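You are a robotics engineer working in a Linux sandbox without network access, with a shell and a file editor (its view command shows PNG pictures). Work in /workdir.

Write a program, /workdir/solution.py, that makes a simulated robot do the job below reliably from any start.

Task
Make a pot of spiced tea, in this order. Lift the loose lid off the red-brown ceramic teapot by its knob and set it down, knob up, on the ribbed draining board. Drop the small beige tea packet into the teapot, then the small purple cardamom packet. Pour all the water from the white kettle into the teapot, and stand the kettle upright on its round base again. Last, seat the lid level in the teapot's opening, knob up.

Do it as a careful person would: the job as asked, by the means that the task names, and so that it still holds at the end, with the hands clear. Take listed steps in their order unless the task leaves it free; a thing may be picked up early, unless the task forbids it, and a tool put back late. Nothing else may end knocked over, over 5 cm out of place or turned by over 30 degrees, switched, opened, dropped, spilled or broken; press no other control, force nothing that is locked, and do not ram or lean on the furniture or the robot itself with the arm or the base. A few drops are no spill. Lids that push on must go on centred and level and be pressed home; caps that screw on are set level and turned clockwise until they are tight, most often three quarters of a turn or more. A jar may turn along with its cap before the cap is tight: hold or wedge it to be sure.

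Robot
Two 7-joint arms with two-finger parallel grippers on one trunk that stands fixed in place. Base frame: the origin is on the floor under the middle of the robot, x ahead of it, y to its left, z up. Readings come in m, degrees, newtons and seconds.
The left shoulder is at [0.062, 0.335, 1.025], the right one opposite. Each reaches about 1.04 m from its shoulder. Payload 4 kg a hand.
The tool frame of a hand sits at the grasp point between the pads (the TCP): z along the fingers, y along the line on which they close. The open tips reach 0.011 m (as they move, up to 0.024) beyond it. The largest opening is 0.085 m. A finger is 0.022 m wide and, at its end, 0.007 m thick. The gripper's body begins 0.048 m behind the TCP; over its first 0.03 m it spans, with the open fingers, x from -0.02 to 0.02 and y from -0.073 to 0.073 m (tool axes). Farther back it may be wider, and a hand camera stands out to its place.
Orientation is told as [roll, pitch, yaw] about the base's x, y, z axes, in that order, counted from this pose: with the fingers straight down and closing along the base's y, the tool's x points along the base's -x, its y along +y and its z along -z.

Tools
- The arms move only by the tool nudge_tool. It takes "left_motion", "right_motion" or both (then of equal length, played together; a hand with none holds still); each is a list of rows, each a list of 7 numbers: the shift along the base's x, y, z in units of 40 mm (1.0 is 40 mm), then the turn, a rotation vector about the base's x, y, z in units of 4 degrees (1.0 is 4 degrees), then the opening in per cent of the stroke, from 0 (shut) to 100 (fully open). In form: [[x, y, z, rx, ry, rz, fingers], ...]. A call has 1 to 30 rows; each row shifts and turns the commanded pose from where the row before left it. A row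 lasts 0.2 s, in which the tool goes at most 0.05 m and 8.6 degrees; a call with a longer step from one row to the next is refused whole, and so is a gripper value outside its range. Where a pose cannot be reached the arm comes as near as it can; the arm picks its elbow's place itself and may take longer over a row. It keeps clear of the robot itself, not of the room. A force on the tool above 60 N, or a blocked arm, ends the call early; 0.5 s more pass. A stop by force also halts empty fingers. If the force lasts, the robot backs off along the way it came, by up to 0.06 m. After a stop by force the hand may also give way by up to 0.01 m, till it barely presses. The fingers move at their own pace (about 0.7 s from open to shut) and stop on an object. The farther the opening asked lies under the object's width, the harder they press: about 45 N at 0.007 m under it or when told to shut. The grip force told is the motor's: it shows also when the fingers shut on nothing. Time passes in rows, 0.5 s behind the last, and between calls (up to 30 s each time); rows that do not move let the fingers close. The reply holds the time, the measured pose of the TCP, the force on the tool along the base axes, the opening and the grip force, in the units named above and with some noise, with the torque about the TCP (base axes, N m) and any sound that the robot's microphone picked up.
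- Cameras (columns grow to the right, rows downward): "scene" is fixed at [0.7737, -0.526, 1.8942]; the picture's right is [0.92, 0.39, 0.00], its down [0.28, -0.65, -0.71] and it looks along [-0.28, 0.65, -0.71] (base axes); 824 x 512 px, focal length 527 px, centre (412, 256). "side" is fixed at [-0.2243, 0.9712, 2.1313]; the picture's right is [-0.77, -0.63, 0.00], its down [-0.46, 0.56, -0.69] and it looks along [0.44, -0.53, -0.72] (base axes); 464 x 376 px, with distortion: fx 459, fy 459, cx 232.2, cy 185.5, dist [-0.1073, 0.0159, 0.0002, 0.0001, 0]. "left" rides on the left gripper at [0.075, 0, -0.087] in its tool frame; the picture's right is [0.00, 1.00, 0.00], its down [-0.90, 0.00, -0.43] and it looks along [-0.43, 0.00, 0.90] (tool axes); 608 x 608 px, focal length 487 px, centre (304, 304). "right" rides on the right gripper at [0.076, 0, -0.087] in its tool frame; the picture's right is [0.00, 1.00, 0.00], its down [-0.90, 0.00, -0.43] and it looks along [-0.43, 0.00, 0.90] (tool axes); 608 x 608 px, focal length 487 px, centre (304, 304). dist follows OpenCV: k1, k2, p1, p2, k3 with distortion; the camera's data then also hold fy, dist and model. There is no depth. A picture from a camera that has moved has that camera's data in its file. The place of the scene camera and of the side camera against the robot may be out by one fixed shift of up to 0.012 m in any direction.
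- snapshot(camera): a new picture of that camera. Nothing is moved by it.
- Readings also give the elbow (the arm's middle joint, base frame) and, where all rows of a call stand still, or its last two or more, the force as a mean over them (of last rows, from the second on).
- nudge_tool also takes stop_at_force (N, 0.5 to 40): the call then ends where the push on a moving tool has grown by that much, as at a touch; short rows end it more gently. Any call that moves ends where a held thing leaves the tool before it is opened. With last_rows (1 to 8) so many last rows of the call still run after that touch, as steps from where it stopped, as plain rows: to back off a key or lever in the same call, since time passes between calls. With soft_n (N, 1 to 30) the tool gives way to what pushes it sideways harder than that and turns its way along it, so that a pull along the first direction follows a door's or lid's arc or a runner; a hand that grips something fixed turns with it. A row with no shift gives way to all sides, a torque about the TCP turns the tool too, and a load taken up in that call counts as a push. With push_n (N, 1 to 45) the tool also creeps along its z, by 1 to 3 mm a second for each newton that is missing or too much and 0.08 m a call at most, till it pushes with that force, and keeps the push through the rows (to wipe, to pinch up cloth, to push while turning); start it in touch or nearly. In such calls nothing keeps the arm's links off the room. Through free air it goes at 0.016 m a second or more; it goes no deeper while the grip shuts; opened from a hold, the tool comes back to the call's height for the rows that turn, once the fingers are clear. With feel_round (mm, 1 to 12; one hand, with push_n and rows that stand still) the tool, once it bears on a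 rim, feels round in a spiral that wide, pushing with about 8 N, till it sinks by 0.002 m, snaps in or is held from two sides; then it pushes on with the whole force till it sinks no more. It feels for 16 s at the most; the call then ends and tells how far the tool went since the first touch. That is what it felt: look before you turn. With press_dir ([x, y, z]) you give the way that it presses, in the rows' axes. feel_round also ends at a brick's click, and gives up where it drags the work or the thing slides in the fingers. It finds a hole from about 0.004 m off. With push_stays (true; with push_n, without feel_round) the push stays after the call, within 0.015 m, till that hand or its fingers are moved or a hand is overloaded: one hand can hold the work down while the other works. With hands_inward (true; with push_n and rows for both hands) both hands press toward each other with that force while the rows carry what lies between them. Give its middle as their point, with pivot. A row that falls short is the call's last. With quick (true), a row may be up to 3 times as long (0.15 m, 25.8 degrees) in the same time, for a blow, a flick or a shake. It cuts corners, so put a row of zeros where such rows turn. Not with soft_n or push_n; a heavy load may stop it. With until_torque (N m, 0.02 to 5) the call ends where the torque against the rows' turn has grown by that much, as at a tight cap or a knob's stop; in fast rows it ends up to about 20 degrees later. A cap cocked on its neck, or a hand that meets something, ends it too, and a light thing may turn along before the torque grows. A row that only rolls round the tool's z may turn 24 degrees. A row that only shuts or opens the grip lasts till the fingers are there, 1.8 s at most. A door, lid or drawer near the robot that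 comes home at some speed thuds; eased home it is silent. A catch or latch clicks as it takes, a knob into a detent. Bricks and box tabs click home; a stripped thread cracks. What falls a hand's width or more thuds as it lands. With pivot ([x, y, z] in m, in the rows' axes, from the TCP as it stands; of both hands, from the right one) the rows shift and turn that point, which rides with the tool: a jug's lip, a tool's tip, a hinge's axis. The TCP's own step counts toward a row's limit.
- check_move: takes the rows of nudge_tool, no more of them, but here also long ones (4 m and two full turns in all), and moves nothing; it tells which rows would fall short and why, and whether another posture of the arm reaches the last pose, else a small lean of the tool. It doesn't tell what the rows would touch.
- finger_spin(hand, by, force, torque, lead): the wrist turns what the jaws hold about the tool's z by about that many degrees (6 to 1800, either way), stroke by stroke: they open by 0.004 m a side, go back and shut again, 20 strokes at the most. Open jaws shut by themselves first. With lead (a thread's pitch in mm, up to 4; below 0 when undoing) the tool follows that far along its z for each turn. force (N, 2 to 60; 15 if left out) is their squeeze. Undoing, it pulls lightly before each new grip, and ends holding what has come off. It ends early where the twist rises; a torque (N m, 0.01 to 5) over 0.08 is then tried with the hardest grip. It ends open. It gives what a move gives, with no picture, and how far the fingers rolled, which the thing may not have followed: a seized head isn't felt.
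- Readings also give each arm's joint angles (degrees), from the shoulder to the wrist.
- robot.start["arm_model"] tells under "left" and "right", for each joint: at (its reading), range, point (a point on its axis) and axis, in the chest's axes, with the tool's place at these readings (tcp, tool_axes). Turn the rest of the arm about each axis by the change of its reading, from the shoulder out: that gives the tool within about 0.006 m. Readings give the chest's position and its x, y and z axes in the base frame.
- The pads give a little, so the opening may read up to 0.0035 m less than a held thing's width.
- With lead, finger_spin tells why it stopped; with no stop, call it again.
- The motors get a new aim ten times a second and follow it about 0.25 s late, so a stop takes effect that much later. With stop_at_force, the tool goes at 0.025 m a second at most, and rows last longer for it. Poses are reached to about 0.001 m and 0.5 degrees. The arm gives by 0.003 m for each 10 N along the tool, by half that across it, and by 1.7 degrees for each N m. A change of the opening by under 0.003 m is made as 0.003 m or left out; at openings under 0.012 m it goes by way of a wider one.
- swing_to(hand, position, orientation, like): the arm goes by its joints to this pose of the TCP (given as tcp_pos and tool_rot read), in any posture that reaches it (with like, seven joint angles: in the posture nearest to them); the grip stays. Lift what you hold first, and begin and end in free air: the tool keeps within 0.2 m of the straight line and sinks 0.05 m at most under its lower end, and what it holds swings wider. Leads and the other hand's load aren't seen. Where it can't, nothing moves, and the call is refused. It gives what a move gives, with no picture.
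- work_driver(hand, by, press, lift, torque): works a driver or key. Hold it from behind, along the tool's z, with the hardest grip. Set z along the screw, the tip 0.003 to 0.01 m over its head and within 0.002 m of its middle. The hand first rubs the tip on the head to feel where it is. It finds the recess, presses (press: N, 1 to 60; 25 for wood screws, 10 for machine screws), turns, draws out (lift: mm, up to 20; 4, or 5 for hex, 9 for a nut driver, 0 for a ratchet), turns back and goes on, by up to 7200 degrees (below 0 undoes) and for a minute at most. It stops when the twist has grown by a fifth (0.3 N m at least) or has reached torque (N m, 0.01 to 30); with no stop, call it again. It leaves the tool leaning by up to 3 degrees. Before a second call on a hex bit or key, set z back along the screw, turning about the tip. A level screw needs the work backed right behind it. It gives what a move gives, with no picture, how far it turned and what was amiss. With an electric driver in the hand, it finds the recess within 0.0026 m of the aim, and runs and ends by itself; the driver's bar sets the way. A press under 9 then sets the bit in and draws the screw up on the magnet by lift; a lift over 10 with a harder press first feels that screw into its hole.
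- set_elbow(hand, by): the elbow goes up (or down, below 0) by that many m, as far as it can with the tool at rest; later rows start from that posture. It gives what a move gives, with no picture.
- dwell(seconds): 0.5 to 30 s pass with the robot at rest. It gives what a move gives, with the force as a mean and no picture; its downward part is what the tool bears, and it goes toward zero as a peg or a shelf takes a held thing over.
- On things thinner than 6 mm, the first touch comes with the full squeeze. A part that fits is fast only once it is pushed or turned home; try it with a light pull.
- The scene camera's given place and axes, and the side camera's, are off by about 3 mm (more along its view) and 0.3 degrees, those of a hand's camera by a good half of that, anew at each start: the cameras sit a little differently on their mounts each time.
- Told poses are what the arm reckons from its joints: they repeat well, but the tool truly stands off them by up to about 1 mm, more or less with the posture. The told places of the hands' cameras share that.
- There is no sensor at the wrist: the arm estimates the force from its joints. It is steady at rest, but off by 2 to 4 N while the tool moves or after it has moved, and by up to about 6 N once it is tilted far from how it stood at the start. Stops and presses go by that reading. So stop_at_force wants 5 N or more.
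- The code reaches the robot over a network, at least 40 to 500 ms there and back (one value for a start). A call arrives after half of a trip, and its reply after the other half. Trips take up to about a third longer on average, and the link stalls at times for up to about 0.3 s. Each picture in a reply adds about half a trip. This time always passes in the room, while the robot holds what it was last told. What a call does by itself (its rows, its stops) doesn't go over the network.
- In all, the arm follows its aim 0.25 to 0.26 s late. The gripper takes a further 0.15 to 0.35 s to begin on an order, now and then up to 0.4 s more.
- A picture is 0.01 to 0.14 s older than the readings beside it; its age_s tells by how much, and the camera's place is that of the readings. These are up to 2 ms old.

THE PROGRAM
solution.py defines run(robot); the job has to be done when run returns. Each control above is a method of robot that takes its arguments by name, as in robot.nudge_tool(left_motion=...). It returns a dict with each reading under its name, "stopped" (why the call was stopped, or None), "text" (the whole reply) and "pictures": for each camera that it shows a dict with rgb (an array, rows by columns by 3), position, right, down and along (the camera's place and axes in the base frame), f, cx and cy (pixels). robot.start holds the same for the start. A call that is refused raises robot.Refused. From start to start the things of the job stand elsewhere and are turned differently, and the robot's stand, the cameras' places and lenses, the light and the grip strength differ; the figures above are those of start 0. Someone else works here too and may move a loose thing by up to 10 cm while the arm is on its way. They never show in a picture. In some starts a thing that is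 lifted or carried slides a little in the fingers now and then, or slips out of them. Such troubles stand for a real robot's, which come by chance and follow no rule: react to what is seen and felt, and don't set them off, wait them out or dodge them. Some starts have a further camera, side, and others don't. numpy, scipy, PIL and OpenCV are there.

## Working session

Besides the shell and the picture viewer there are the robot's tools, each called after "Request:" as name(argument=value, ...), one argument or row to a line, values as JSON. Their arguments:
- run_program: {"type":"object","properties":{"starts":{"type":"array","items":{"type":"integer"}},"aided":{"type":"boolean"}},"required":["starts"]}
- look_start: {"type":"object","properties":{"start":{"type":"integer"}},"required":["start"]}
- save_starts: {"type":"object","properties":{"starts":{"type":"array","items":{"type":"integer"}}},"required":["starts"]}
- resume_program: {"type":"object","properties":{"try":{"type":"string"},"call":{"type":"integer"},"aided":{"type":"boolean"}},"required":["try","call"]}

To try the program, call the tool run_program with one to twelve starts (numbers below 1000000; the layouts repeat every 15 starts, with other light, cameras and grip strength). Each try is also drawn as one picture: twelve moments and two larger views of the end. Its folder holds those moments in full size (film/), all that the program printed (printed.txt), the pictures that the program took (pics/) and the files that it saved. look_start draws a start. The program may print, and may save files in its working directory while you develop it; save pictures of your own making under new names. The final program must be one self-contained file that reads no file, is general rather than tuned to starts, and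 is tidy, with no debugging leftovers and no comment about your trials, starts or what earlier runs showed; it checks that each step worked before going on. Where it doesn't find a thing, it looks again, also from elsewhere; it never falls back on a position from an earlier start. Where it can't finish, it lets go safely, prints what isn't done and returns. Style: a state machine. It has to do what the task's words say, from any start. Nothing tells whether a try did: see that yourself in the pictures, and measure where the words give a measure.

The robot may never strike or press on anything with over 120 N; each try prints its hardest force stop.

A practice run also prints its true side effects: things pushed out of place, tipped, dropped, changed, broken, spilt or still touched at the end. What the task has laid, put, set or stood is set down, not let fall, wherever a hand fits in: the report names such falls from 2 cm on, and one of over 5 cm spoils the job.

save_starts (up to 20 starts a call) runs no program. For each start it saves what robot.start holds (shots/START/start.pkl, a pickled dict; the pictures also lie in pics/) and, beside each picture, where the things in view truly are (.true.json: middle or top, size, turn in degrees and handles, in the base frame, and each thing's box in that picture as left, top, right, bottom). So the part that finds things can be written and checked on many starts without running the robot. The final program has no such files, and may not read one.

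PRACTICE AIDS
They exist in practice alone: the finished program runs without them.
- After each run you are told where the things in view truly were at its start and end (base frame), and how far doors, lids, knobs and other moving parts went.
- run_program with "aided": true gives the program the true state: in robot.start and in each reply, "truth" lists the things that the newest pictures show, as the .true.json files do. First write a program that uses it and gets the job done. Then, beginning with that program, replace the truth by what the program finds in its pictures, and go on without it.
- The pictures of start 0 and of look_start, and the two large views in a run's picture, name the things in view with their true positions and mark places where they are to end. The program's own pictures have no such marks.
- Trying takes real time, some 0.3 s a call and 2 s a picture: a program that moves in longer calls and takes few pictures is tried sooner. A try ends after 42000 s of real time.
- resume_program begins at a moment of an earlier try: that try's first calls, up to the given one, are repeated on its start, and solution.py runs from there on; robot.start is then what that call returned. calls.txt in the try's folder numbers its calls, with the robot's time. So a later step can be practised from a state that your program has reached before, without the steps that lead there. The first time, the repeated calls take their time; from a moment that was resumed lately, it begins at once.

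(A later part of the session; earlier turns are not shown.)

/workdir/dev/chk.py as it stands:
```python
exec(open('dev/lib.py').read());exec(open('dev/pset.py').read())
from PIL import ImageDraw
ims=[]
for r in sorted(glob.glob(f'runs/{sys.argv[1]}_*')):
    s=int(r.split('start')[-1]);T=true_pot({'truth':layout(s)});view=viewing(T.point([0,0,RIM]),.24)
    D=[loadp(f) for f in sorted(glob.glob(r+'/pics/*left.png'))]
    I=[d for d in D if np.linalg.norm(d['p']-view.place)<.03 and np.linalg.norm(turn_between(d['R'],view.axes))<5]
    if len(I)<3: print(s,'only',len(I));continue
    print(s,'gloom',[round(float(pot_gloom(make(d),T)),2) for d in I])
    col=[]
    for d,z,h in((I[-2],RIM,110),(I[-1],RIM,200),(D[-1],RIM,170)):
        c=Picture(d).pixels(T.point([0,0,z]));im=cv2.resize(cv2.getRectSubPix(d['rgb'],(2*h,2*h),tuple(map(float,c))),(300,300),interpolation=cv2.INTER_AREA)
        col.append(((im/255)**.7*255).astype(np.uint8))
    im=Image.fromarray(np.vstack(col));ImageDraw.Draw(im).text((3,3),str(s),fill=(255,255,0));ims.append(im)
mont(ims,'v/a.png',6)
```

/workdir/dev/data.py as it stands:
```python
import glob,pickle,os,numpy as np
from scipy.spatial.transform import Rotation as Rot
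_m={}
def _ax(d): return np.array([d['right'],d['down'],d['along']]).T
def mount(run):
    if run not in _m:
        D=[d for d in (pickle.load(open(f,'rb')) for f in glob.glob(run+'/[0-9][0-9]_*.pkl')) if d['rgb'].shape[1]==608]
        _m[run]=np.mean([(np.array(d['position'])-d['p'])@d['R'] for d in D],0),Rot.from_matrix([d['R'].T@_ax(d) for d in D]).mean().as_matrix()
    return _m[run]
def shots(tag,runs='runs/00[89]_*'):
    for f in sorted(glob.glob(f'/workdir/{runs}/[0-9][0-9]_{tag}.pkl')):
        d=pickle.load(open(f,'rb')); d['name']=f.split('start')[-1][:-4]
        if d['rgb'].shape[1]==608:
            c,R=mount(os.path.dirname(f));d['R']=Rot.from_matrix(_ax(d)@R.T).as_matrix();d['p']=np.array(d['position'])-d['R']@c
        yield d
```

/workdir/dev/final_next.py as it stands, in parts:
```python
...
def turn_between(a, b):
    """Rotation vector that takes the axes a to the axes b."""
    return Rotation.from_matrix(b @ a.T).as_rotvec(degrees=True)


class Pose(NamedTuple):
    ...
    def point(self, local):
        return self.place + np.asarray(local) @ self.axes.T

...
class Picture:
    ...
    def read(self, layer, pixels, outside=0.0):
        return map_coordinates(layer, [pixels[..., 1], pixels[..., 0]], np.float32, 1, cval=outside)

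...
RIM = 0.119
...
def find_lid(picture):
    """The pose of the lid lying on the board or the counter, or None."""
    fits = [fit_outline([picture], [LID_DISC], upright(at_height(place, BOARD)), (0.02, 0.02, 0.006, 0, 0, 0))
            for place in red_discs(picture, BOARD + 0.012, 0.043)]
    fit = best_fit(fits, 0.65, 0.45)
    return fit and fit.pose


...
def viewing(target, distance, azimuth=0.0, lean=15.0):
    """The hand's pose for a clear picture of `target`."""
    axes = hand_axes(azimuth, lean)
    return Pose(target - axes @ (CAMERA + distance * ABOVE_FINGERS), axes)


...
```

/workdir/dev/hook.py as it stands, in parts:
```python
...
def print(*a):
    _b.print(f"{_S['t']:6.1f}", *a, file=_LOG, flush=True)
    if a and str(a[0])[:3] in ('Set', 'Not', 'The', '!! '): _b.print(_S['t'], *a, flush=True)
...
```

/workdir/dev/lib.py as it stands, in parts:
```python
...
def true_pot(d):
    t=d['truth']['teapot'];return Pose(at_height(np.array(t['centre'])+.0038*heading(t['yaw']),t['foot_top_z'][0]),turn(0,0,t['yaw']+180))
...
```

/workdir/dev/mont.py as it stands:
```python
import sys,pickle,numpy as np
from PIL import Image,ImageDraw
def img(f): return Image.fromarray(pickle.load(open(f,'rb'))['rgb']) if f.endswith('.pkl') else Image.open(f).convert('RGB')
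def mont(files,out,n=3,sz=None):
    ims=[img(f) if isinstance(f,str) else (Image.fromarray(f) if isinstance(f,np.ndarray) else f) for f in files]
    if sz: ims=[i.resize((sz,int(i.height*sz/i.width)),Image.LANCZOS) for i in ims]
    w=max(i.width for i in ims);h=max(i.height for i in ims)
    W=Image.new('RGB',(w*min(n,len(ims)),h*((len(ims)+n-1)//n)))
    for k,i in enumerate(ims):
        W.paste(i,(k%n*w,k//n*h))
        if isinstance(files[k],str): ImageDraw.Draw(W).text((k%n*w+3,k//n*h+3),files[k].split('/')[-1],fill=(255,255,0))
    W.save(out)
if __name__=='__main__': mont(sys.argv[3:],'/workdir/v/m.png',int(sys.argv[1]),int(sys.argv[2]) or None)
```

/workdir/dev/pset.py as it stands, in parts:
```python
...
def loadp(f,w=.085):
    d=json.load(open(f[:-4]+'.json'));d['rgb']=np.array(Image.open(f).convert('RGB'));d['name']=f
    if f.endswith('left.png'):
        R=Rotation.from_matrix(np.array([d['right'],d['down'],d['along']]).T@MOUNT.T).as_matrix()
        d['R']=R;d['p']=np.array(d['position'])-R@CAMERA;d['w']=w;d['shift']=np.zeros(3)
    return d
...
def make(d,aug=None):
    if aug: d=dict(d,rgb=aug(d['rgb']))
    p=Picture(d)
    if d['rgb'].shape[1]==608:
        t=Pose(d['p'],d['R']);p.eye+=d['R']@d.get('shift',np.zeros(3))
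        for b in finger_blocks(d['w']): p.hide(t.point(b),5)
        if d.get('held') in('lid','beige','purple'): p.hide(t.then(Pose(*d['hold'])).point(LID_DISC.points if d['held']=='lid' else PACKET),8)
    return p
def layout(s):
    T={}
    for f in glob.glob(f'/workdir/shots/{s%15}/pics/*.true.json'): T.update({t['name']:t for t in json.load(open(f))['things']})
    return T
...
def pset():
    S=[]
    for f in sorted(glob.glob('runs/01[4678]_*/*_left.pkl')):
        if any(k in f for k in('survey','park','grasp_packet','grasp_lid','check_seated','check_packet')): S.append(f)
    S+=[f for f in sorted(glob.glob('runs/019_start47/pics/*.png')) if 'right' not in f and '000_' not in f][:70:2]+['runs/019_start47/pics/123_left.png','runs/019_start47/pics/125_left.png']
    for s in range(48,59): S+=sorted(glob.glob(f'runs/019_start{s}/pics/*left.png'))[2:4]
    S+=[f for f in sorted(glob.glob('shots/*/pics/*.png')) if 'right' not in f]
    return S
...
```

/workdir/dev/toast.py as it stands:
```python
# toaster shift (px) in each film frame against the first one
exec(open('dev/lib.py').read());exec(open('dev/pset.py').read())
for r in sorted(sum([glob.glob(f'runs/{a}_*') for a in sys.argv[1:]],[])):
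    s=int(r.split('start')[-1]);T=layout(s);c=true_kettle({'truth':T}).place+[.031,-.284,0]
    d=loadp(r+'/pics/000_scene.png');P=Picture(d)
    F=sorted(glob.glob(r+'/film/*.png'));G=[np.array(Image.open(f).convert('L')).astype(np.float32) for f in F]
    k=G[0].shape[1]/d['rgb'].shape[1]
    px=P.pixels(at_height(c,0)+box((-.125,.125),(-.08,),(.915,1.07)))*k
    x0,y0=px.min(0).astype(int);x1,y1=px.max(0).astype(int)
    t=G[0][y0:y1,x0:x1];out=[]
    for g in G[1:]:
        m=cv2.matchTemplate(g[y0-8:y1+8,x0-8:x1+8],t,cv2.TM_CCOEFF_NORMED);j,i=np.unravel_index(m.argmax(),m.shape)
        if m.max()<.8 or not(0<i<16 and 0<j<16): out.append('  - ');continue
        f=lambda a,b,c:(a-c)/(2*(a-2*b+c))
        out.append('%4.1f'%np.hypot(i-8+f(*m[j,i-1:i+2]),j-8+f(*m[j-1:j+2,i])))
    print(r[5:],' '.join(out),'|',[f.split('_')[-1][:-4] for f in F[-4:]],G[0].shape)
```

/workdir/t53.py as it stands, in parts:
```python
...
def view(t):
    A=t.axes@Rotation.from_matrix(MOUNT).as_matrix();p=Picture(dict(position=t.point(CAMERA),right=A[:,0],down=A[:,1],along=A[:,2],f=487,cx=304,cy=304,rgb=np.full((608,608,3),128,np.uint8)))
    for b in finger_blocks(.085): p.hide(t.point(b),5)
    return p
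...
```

```bash
cd /workdir && cat > dev/t69.py <<'EOF'
exec(open('dev/lib.py').read());exec(open('dev/pset.py').read())
from PIL import ImageDraw
ims=[]
for n in (174,176,186,191,193,197):
    f=f'runs/033_start86/pics/{n}_left.png';d=loadp(f);p=make(d);l=find_lid(p)
    print(n,np.round(d['p'],4).tolist(),l and np.round(l.place,4).tolist())
    im=Image.fromarray(d['rgb']).resize((500,500));ImageDraw.Draw(im).text((3,3),f'86/{n}',fill=(255,255,0));ims.append(im)
for s in (94,91,90):
    r=f'runs/033_start{s}';T=true_pot({'truth':layout(s)});view=viewing(T.point([0,0,RIM]),.24)
    D=[loadp(f) for f in sorted(glob.glob(r+'/pics/*left.png'))]
    I=[d for d in D if np.linalg.norm(d['p']-view.place)<.03 and np.linalg.norm(turn_between(d['R'],view.axes))<5]
    im=Image.fromarray(I[-1]['rgb']).resize((500,500));ImageDraw.Draw(im).text((3,3),str(s),fill=(255,255,0));ims.append(im)
mont(ims,'v/b.png',3)
EOF
python3 dev/t69.py
```

```text
174 [0.5705, 0.0811, 1.0709] [0.572, 0.0837, 0.9198]
176 [0.5702, 0.0808, 1.0063] [0.5719, 0.0841, 0.9193]
186 [0.4039, 0.0808, 1.2613] [0.5679, 0.0833, 0.9224]
191 [0.5658, 0.0809, 1.072] [0.5713, 0.0834, 0.9198]
193 [0.5694, 0.0812, 1.0057] [0.5716, 0.0837, 0.9194]
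197 [0.5688, 0.0807, 1.0101] None
```

View /workdir/v/b.png

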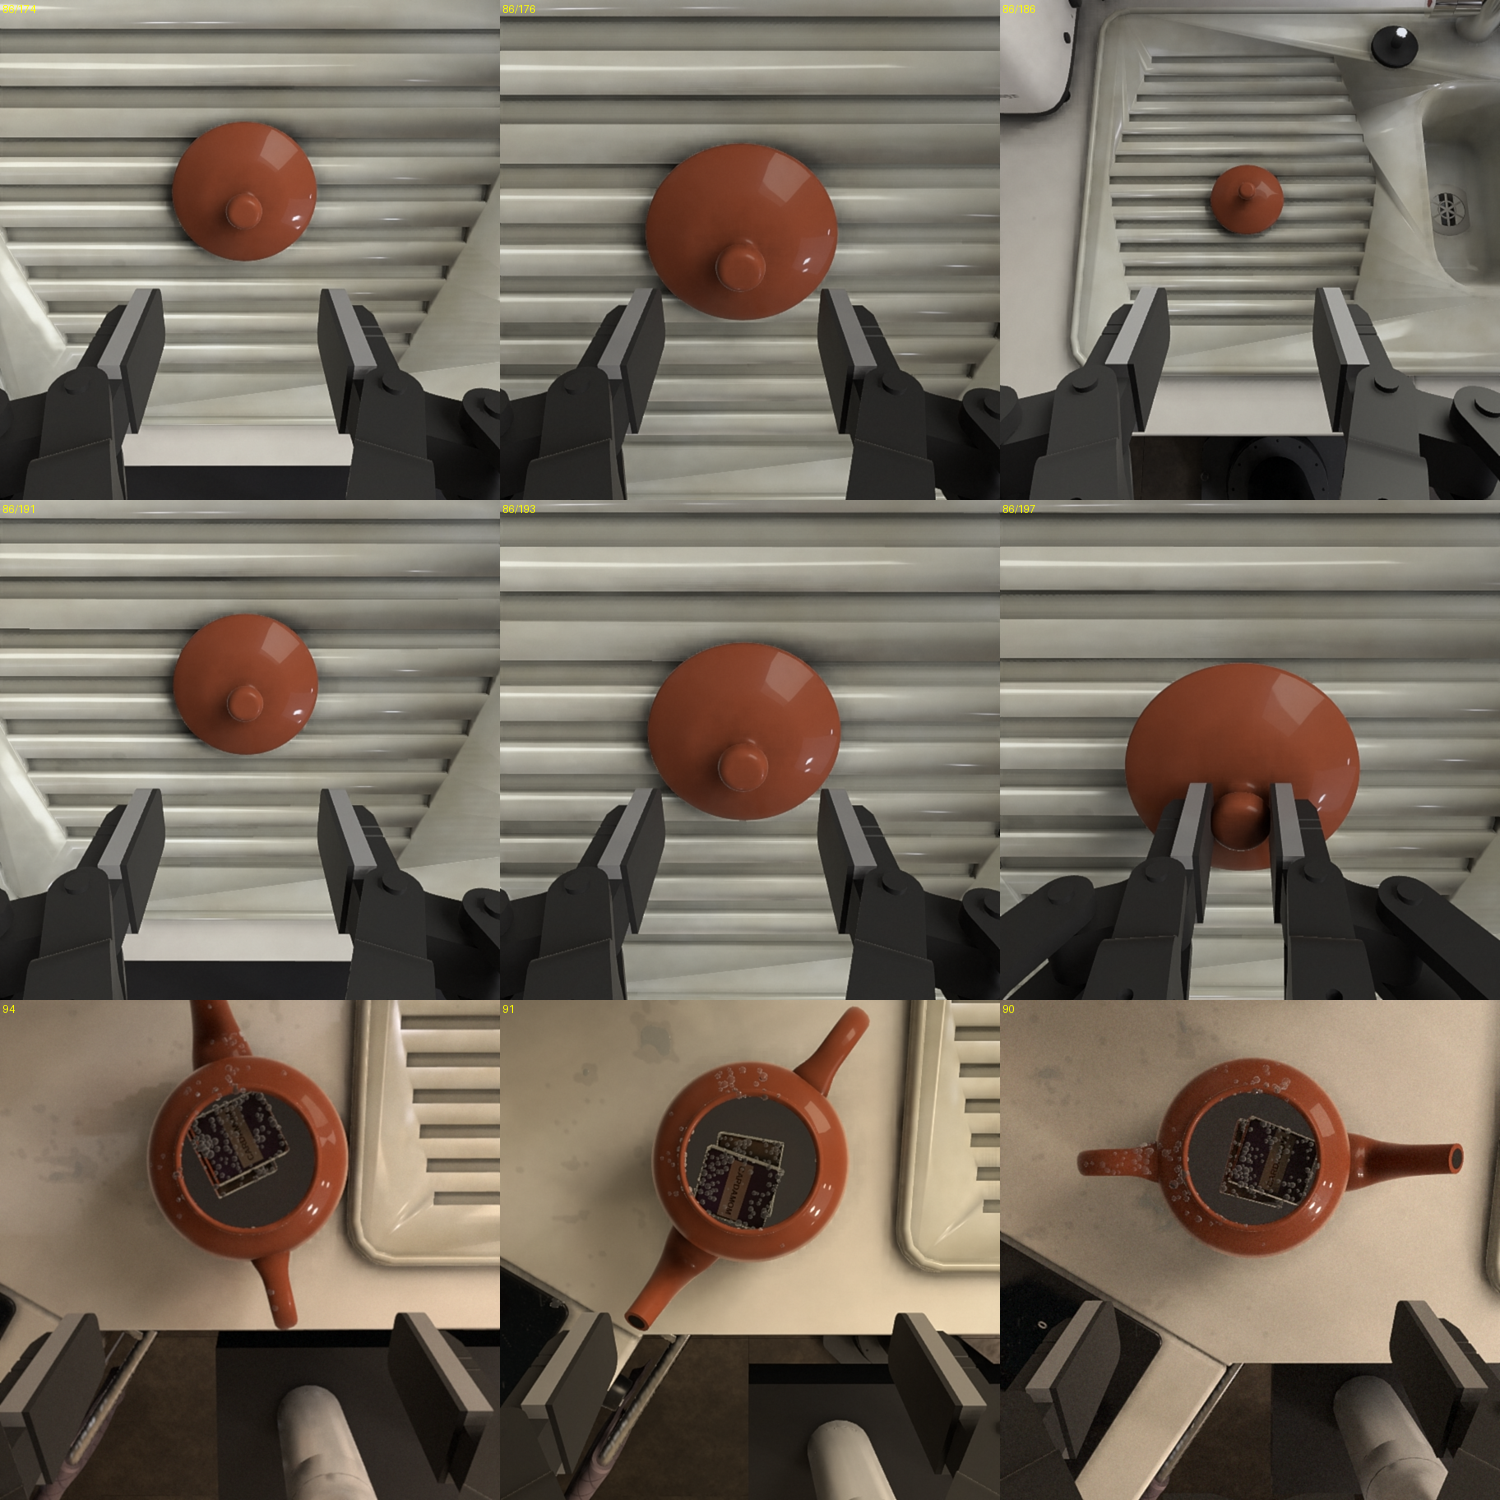

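```bash
cd /workdir && cat > dev/t70.py <<'EOF'
exec(open('dev/lib.py').read());exec(open('dev/pset.py').read())
from PIL import ImageDraw
ims=[]
for k in (-2,-1):
  for s in (94,91,85):
    r=f'runs/033_start{s}';T=true_pot({'truth':layout(s)});view=viewing(T.point([0,0,RIM]),.24)
    D=[loadp(f) for f in sorted(glob.glob(r+'/pics/*left.png'))]
    I=[d for d in D if np.linalg.norm(d['p']-view.place)<.03 and np.linalg.norm(turn_between(d['R'],view.axes))<5]
    im=Image.fromarray(I[k]['rgb'][:420]);ImageDraw.Draw(im).text((3,3),f"{s} {'before' if k==-2 else 'after'}",fill=(255,255,0));ims.append(im)
mont(ims,'v/b.png',3)
EOF
python3 dev/t70.py
```

```text
(no output)
```

View /workdir/v/b.png

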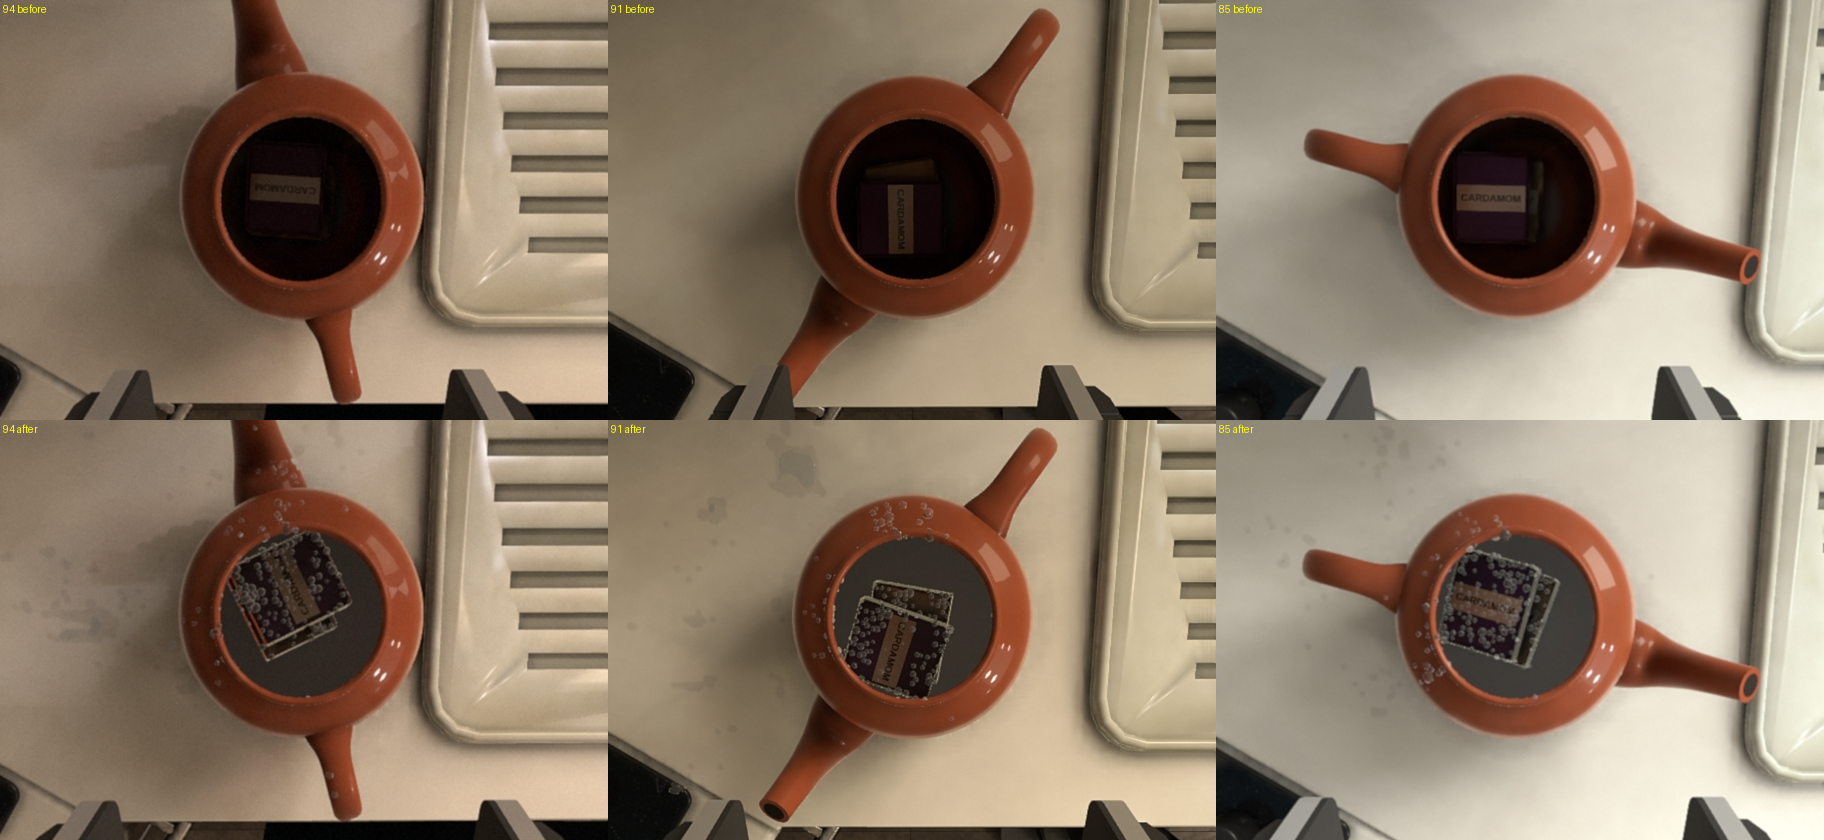

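Request:
run_program(
  starts=[95,96,97],
)

```text
start 95: the program ran to its end; ended at 268 s after 153 calls; force stops 0; side effects: none; picture: runs/034_start95/film.png
truly, at the start (base frame, m): teapot lid middle [0.398, 0.443, 1.039], turned -19.0 degrees; draining board top [0.55, 0.085, 0.918], turned 0.0 degrees; assam packet middle [0.602, 0.028, 0.925], turned -67.0 degrees; teapot middle [0.395, 0.444, 0.969], turned -19.0 degrees; cardamom packet middle [0.494, 0.089, 0.925], turned -25.0 degrees; kettle middle [0.74, 0.623, 1.024], turned -60.0 degrees; tap spout middle [0.686, -0.211, 1.179], turned to 0.0 degrees (shut 0.0, open 72.0); gas hob front left knob middle [0.284, 0.665, 0.93], turned to 0.0 degrees (shut 0.0, open 160.0); cold tap middle [0.763, -0.285, 0.966], turned to 0.0 degrees (shut 0.0, open 80.0)
truly, at the end (base frame, m): teapot lid middle [0.398, 0.443, 1.039], turned -19.0 degrees; draining board top [0.55, 0.085, 0.918], turned 0.0 degrees; teapot middle [0.395, 0.444, 0.969], turned -19.0 degrees; kettle middle [0.741, 0.624, 1.024], turned -61.0 degrees; kettle base top [0.724, 0.651, 0.927], turned 0.0 degrees; tap spout middle [0.686, -0.211, 1.179], turned to 0.0 degrees (shut 0.0, open 72.0); gas hob front left knob middle [0.284, 0.665, 0.93], turned to 0.0 degrees (shut 0.0, open 160.0); cold tap middle [0.763, -0.285, 0.966], turned to 0.0 degrees (shut 0.0, open 80.0); gas hob back left knob middle [0.347, 0.764, 0.93], turned to 0.0 degrees (shut 0.0, open 160.0)
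truly, parts that move: tap spout turns from 0 (shut) to 72 (open) degrees: 0 at the start, 0 to 0 on the way, 0 at the end; gas hob front left knob turns from 0 (shut) to 160 (open) degrees: 0 at the start, 0 to 0 on the way, 0 at the end; cold tap turns from 0 (shut) to 80 (open) degrees: 0 at the start, 0 to 0 on the way, 0 at the end; kettle switch turns from 0 (shut) to 14 (open) degrees: 0 at the start, 0 to 0 on the way, 0 at the end; kettle lid turns from 0 (shut) to 82 (open) degrees: -0 at the start, -0 to -0 on the way, -0 at the end; toaster lever slides from 0 (shut) to 68 (open) mm: -0 at the start, -0 to -0 on the way, -0 at the end; gas hob back left knob turns from 0 (shut) to 160 (open) degrees: 0 at the start, 0 to 0 on the way, 0 at the end; corner cupboard drawer slides from 0 (shut) to 390 (open) mm: 0 at the start, 0 to 0 on the way, 0 at the end
The tea is made.

start 96: the program ran to its end; ended at 322 s after 153 calls; force stops 0; side effects: none; picture: runs/034_start96/film.png
truly, at the start (base frame, m): teapot lid middle [0.426, 0.463, 1.039], turned -97.0 degrees; draining board top [0.55, 0.085, 0.918], turned 0.0 degrees; assam packet middle [0.722, 0.219, 0.925], turned 71.0 degrees; teapot middle [0.426, 0.467, 0.969], turned -97.0 degrees; cardamom packet middle [0.497, 0.053, 0.925], turned 151.0 degrees; kettle middle [0.74, 0.623, 1.024], turned -60.0 degrees; tap spout middle [0.686, -0.211, 1.179], turned to 0.0 degrees (shut 0.0, open 72.0); cold tap middle [0.763, -0.285, 0.966], turned to 0.0 degrees (shut 0.0, open 80.0)
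truly, at the end (base frame, m): teapot lid middle [0.428, 0.463, 1.039], turned -100.0 degrees; draining board top [0.55, 0.085, 0.918], turned 0.0 degrees; assam packet middle [0.426, 0.472, 0.944], turned -102.0 degrees; teapot middle [0.426, 0.466, 0.969], turned -97.0 degrees; cardamom packet middle [0.43, 0.482, 0.956], turned 79.0 degrees; kettle middle [0.736, 0.62, 1.024], turned -65.0 degrees; kettle base top [0.724, 0.651, 0.927], turned 0.0 degrees; tap spout middle [0.686, -0.211, 1.179], turned to 0.0 degrees (shut 0.0, open 72.0); gas hob front left knob middle [0.284, 0.665, 0.93], turned to 0.0 degrees (shut 0.0, open 160.0); cold tap middle [0.763, -0.285, 0.966], turned to 0.0 degrees (shut 0.0, open 80.0); gas hob back left knob middle [0.347, 0.764, 0.93], turned to 0.0 degrees (shut 0.0, open 160.0)
truly, parts that move: tap spout turns from 0 (shut) to 72 (open) degrees: 0 at the start, 0 to 0 on the way, 0 at the end; cold tap turns from 0 (shut) to 80 (open) degrees: 0 at the start, 0 to 0 on the way, 0 at the end; gas hob front left knob turns from 0 (shut) to 160 (open) degrees: 0 at the start, 0 to 0 on the way, 0 at the end; kettle switch turns from 0 (shut) to 14 (open) degrees: 0 at the start, 0 to 0 on the way, 0 at the end; kettle lid turns from 0 (shut) to 82 (open) degrees: -0 at the start, -0 to -0 on the way, -0 at the end; toaster lever slides from 0 (shut) to 68 (open) mm: -0 at the start, -0 to -0 on the way, -0 at the end; gas hob back left knob turns from 0 (shut) to 160 (open) degrees: 0 at the start, 0 to 0 on the way, 0 at the end; toaster cancel button slides from 0 (shut) to 2 (open) mm: -0 at the start, -0 to -0 on the way, -0 at the end
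The tea is made.

start 97: the program ran to its end; ended at 263 s after 153 calls; force stops 0; side effects: none; picture: runs/034_start97/film.png
truly, at the start (base frame, m): teapot lid middle [0.423, 0.358, 1.039], turned 86.0 degrees; draining board top [0.6, 0.035, 0.918], turned 0.0 degrees; assam packet middle [0.541, 0.11, 0.925], turned -43.0 degrees; teapot middle [0.423, 0.354, 0.969], turned 86.0 degrees; cardamom packet middle [0.418, 0.093, 0.925], turned -98.0 degrees; kettle middle [0.79, 0.573, 1.024], turned -60.0 degrees; tap spout middle [0.736, -0.261, 1.179], turned to 0.0 degrees (shut 0.0, open 72.0); gas hob front left knob middle [0.334, 0.615, 0.93], turned to 0.0 degrees (shut 0.0, open 160.0)
truly, at the end (base frame, m): teapot lid middle [0.424, 0.355, 1.039], turned 83.0 degrees; draining board top [0.6, 0.035, 0.918], turned 0.0 degrees; teapot middle [0.423, 0.354, 0.969], turned 86.0 degrees; cardamom packet middle [0.404, 0.352, 0.956], turned 166.0 degrees; kettle middle [0.792, 0.574, 1.024], turned -60.0 degrees; gas hob front left knob middle [0.334, 0.615, 0.93], turned to 0.0 degrees (shut 0.0, open 160.0); tap spout middle [0.736, -0.261, 1.179], turned to 0.0 degrees (shut 0.0, open 72.0); gas hob back left knob middle [0.397, 0.714, 0.93], turned to 0.0 degrees (shut 0.0, open 160.0); oven temperature dial middle [0.191, 0.526, 0.812], turned to 0.0 degrees (shut 0.0, open 260.0)
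truly, parts that move: tap spout turns from 0 (shut) to 72 (open) degrees: 0 at the start, 0 to 0 on the way, 0 at the end; gas hob front left knob turns from 0 (shut) to 160 (open) degrees: 0 at the start, 0 to 0 on the way, 0 at the end; gas hob back left knob turns from 0 (shut) to 160 (open) degrees: 0 at the start, 0 to 0 on the way, 0 at the end; kettle switch turns from 0 (shut) to 14 (open) degrees: 0 at the start, 0 to 0 on the way, 0 at the end; toaster lever slides from 0 (shut) to 68 (open) mm: -0 at the start, -0 to -0 on the way, -0 at the end; kettle lid turns from 0 (shut) to 82 (open) degrees: -0 at the start, -0 to -0 on the way, -0 at the end; corner cupboard drawer slides from 0 (shut) to 390 (open) mm: 0 at the start, 0 to 0 on the way, 0 at the end; oven temperature dial turns from 0 (shut) to 260 (open) degrees: 0 at the start, 0 to 0 on the way, 0 at the end
The tea is made.
```

```bash
cd /workdir && md5sum solution.py dev/final_033.py runs/034_start97/solution.py && python3 dev/chk.py 034 && python3 dev/toast.py 034; grep -h "Contact\|Not \|Setback" runs/034_*/printed.txt; grep -n -i "truth\|open(\|imwrite\|pickle\|start [0-9]\|trial\|debug" solution.py | grep -v "_open("
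```

```text
80cd842c389d3b67594eff624c2450ba  solution.py
80cd842c389d3b67594eff624c2450ba  dev/final_033.py
80cd842c389d3b67594eff624c2450ba  runs/034_start97/solution.py
95 gloom [1.4, 1.48, 0.58]
96 gloom [1.35, 1.41, 0.59]
97 gloom [1.6, 1.71, 0.74]
034_start95  0.0  0.2  0.0  0.0  0.0  0.0  0.0  0.0  0.0  0.0  0.0 | ['161s', '199s', '236s', '268s'] (400, 640)
034_start96  0.0  0.1  0.1  0.0  0.0  0.0  0.0  0.0  0.0  0.0  0.0 | ['195s', '225s', '284s', '322s'] (400, 640)
034_start97  0.0  0.1  0.0  0.0  0.0  0.0  0.0  0.0  0.0  0.0  0.0 | ['163s', '197s', '232s', '263s'] (400, 640)
```

View /workdir/v/a.png

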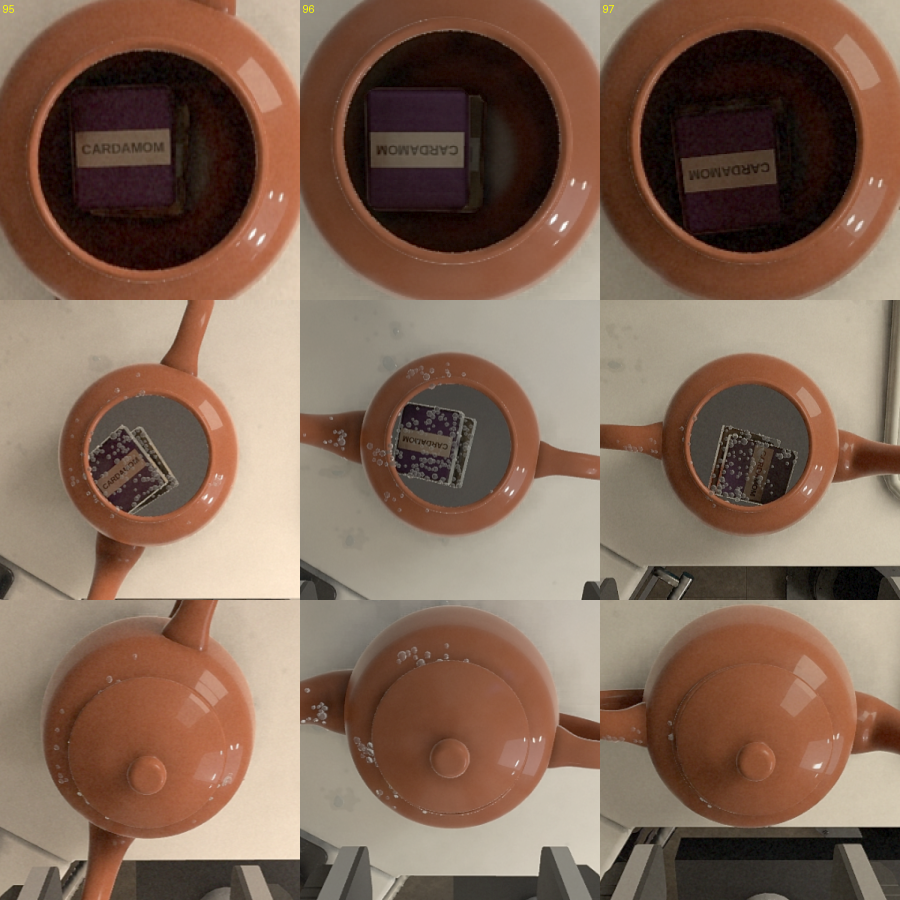

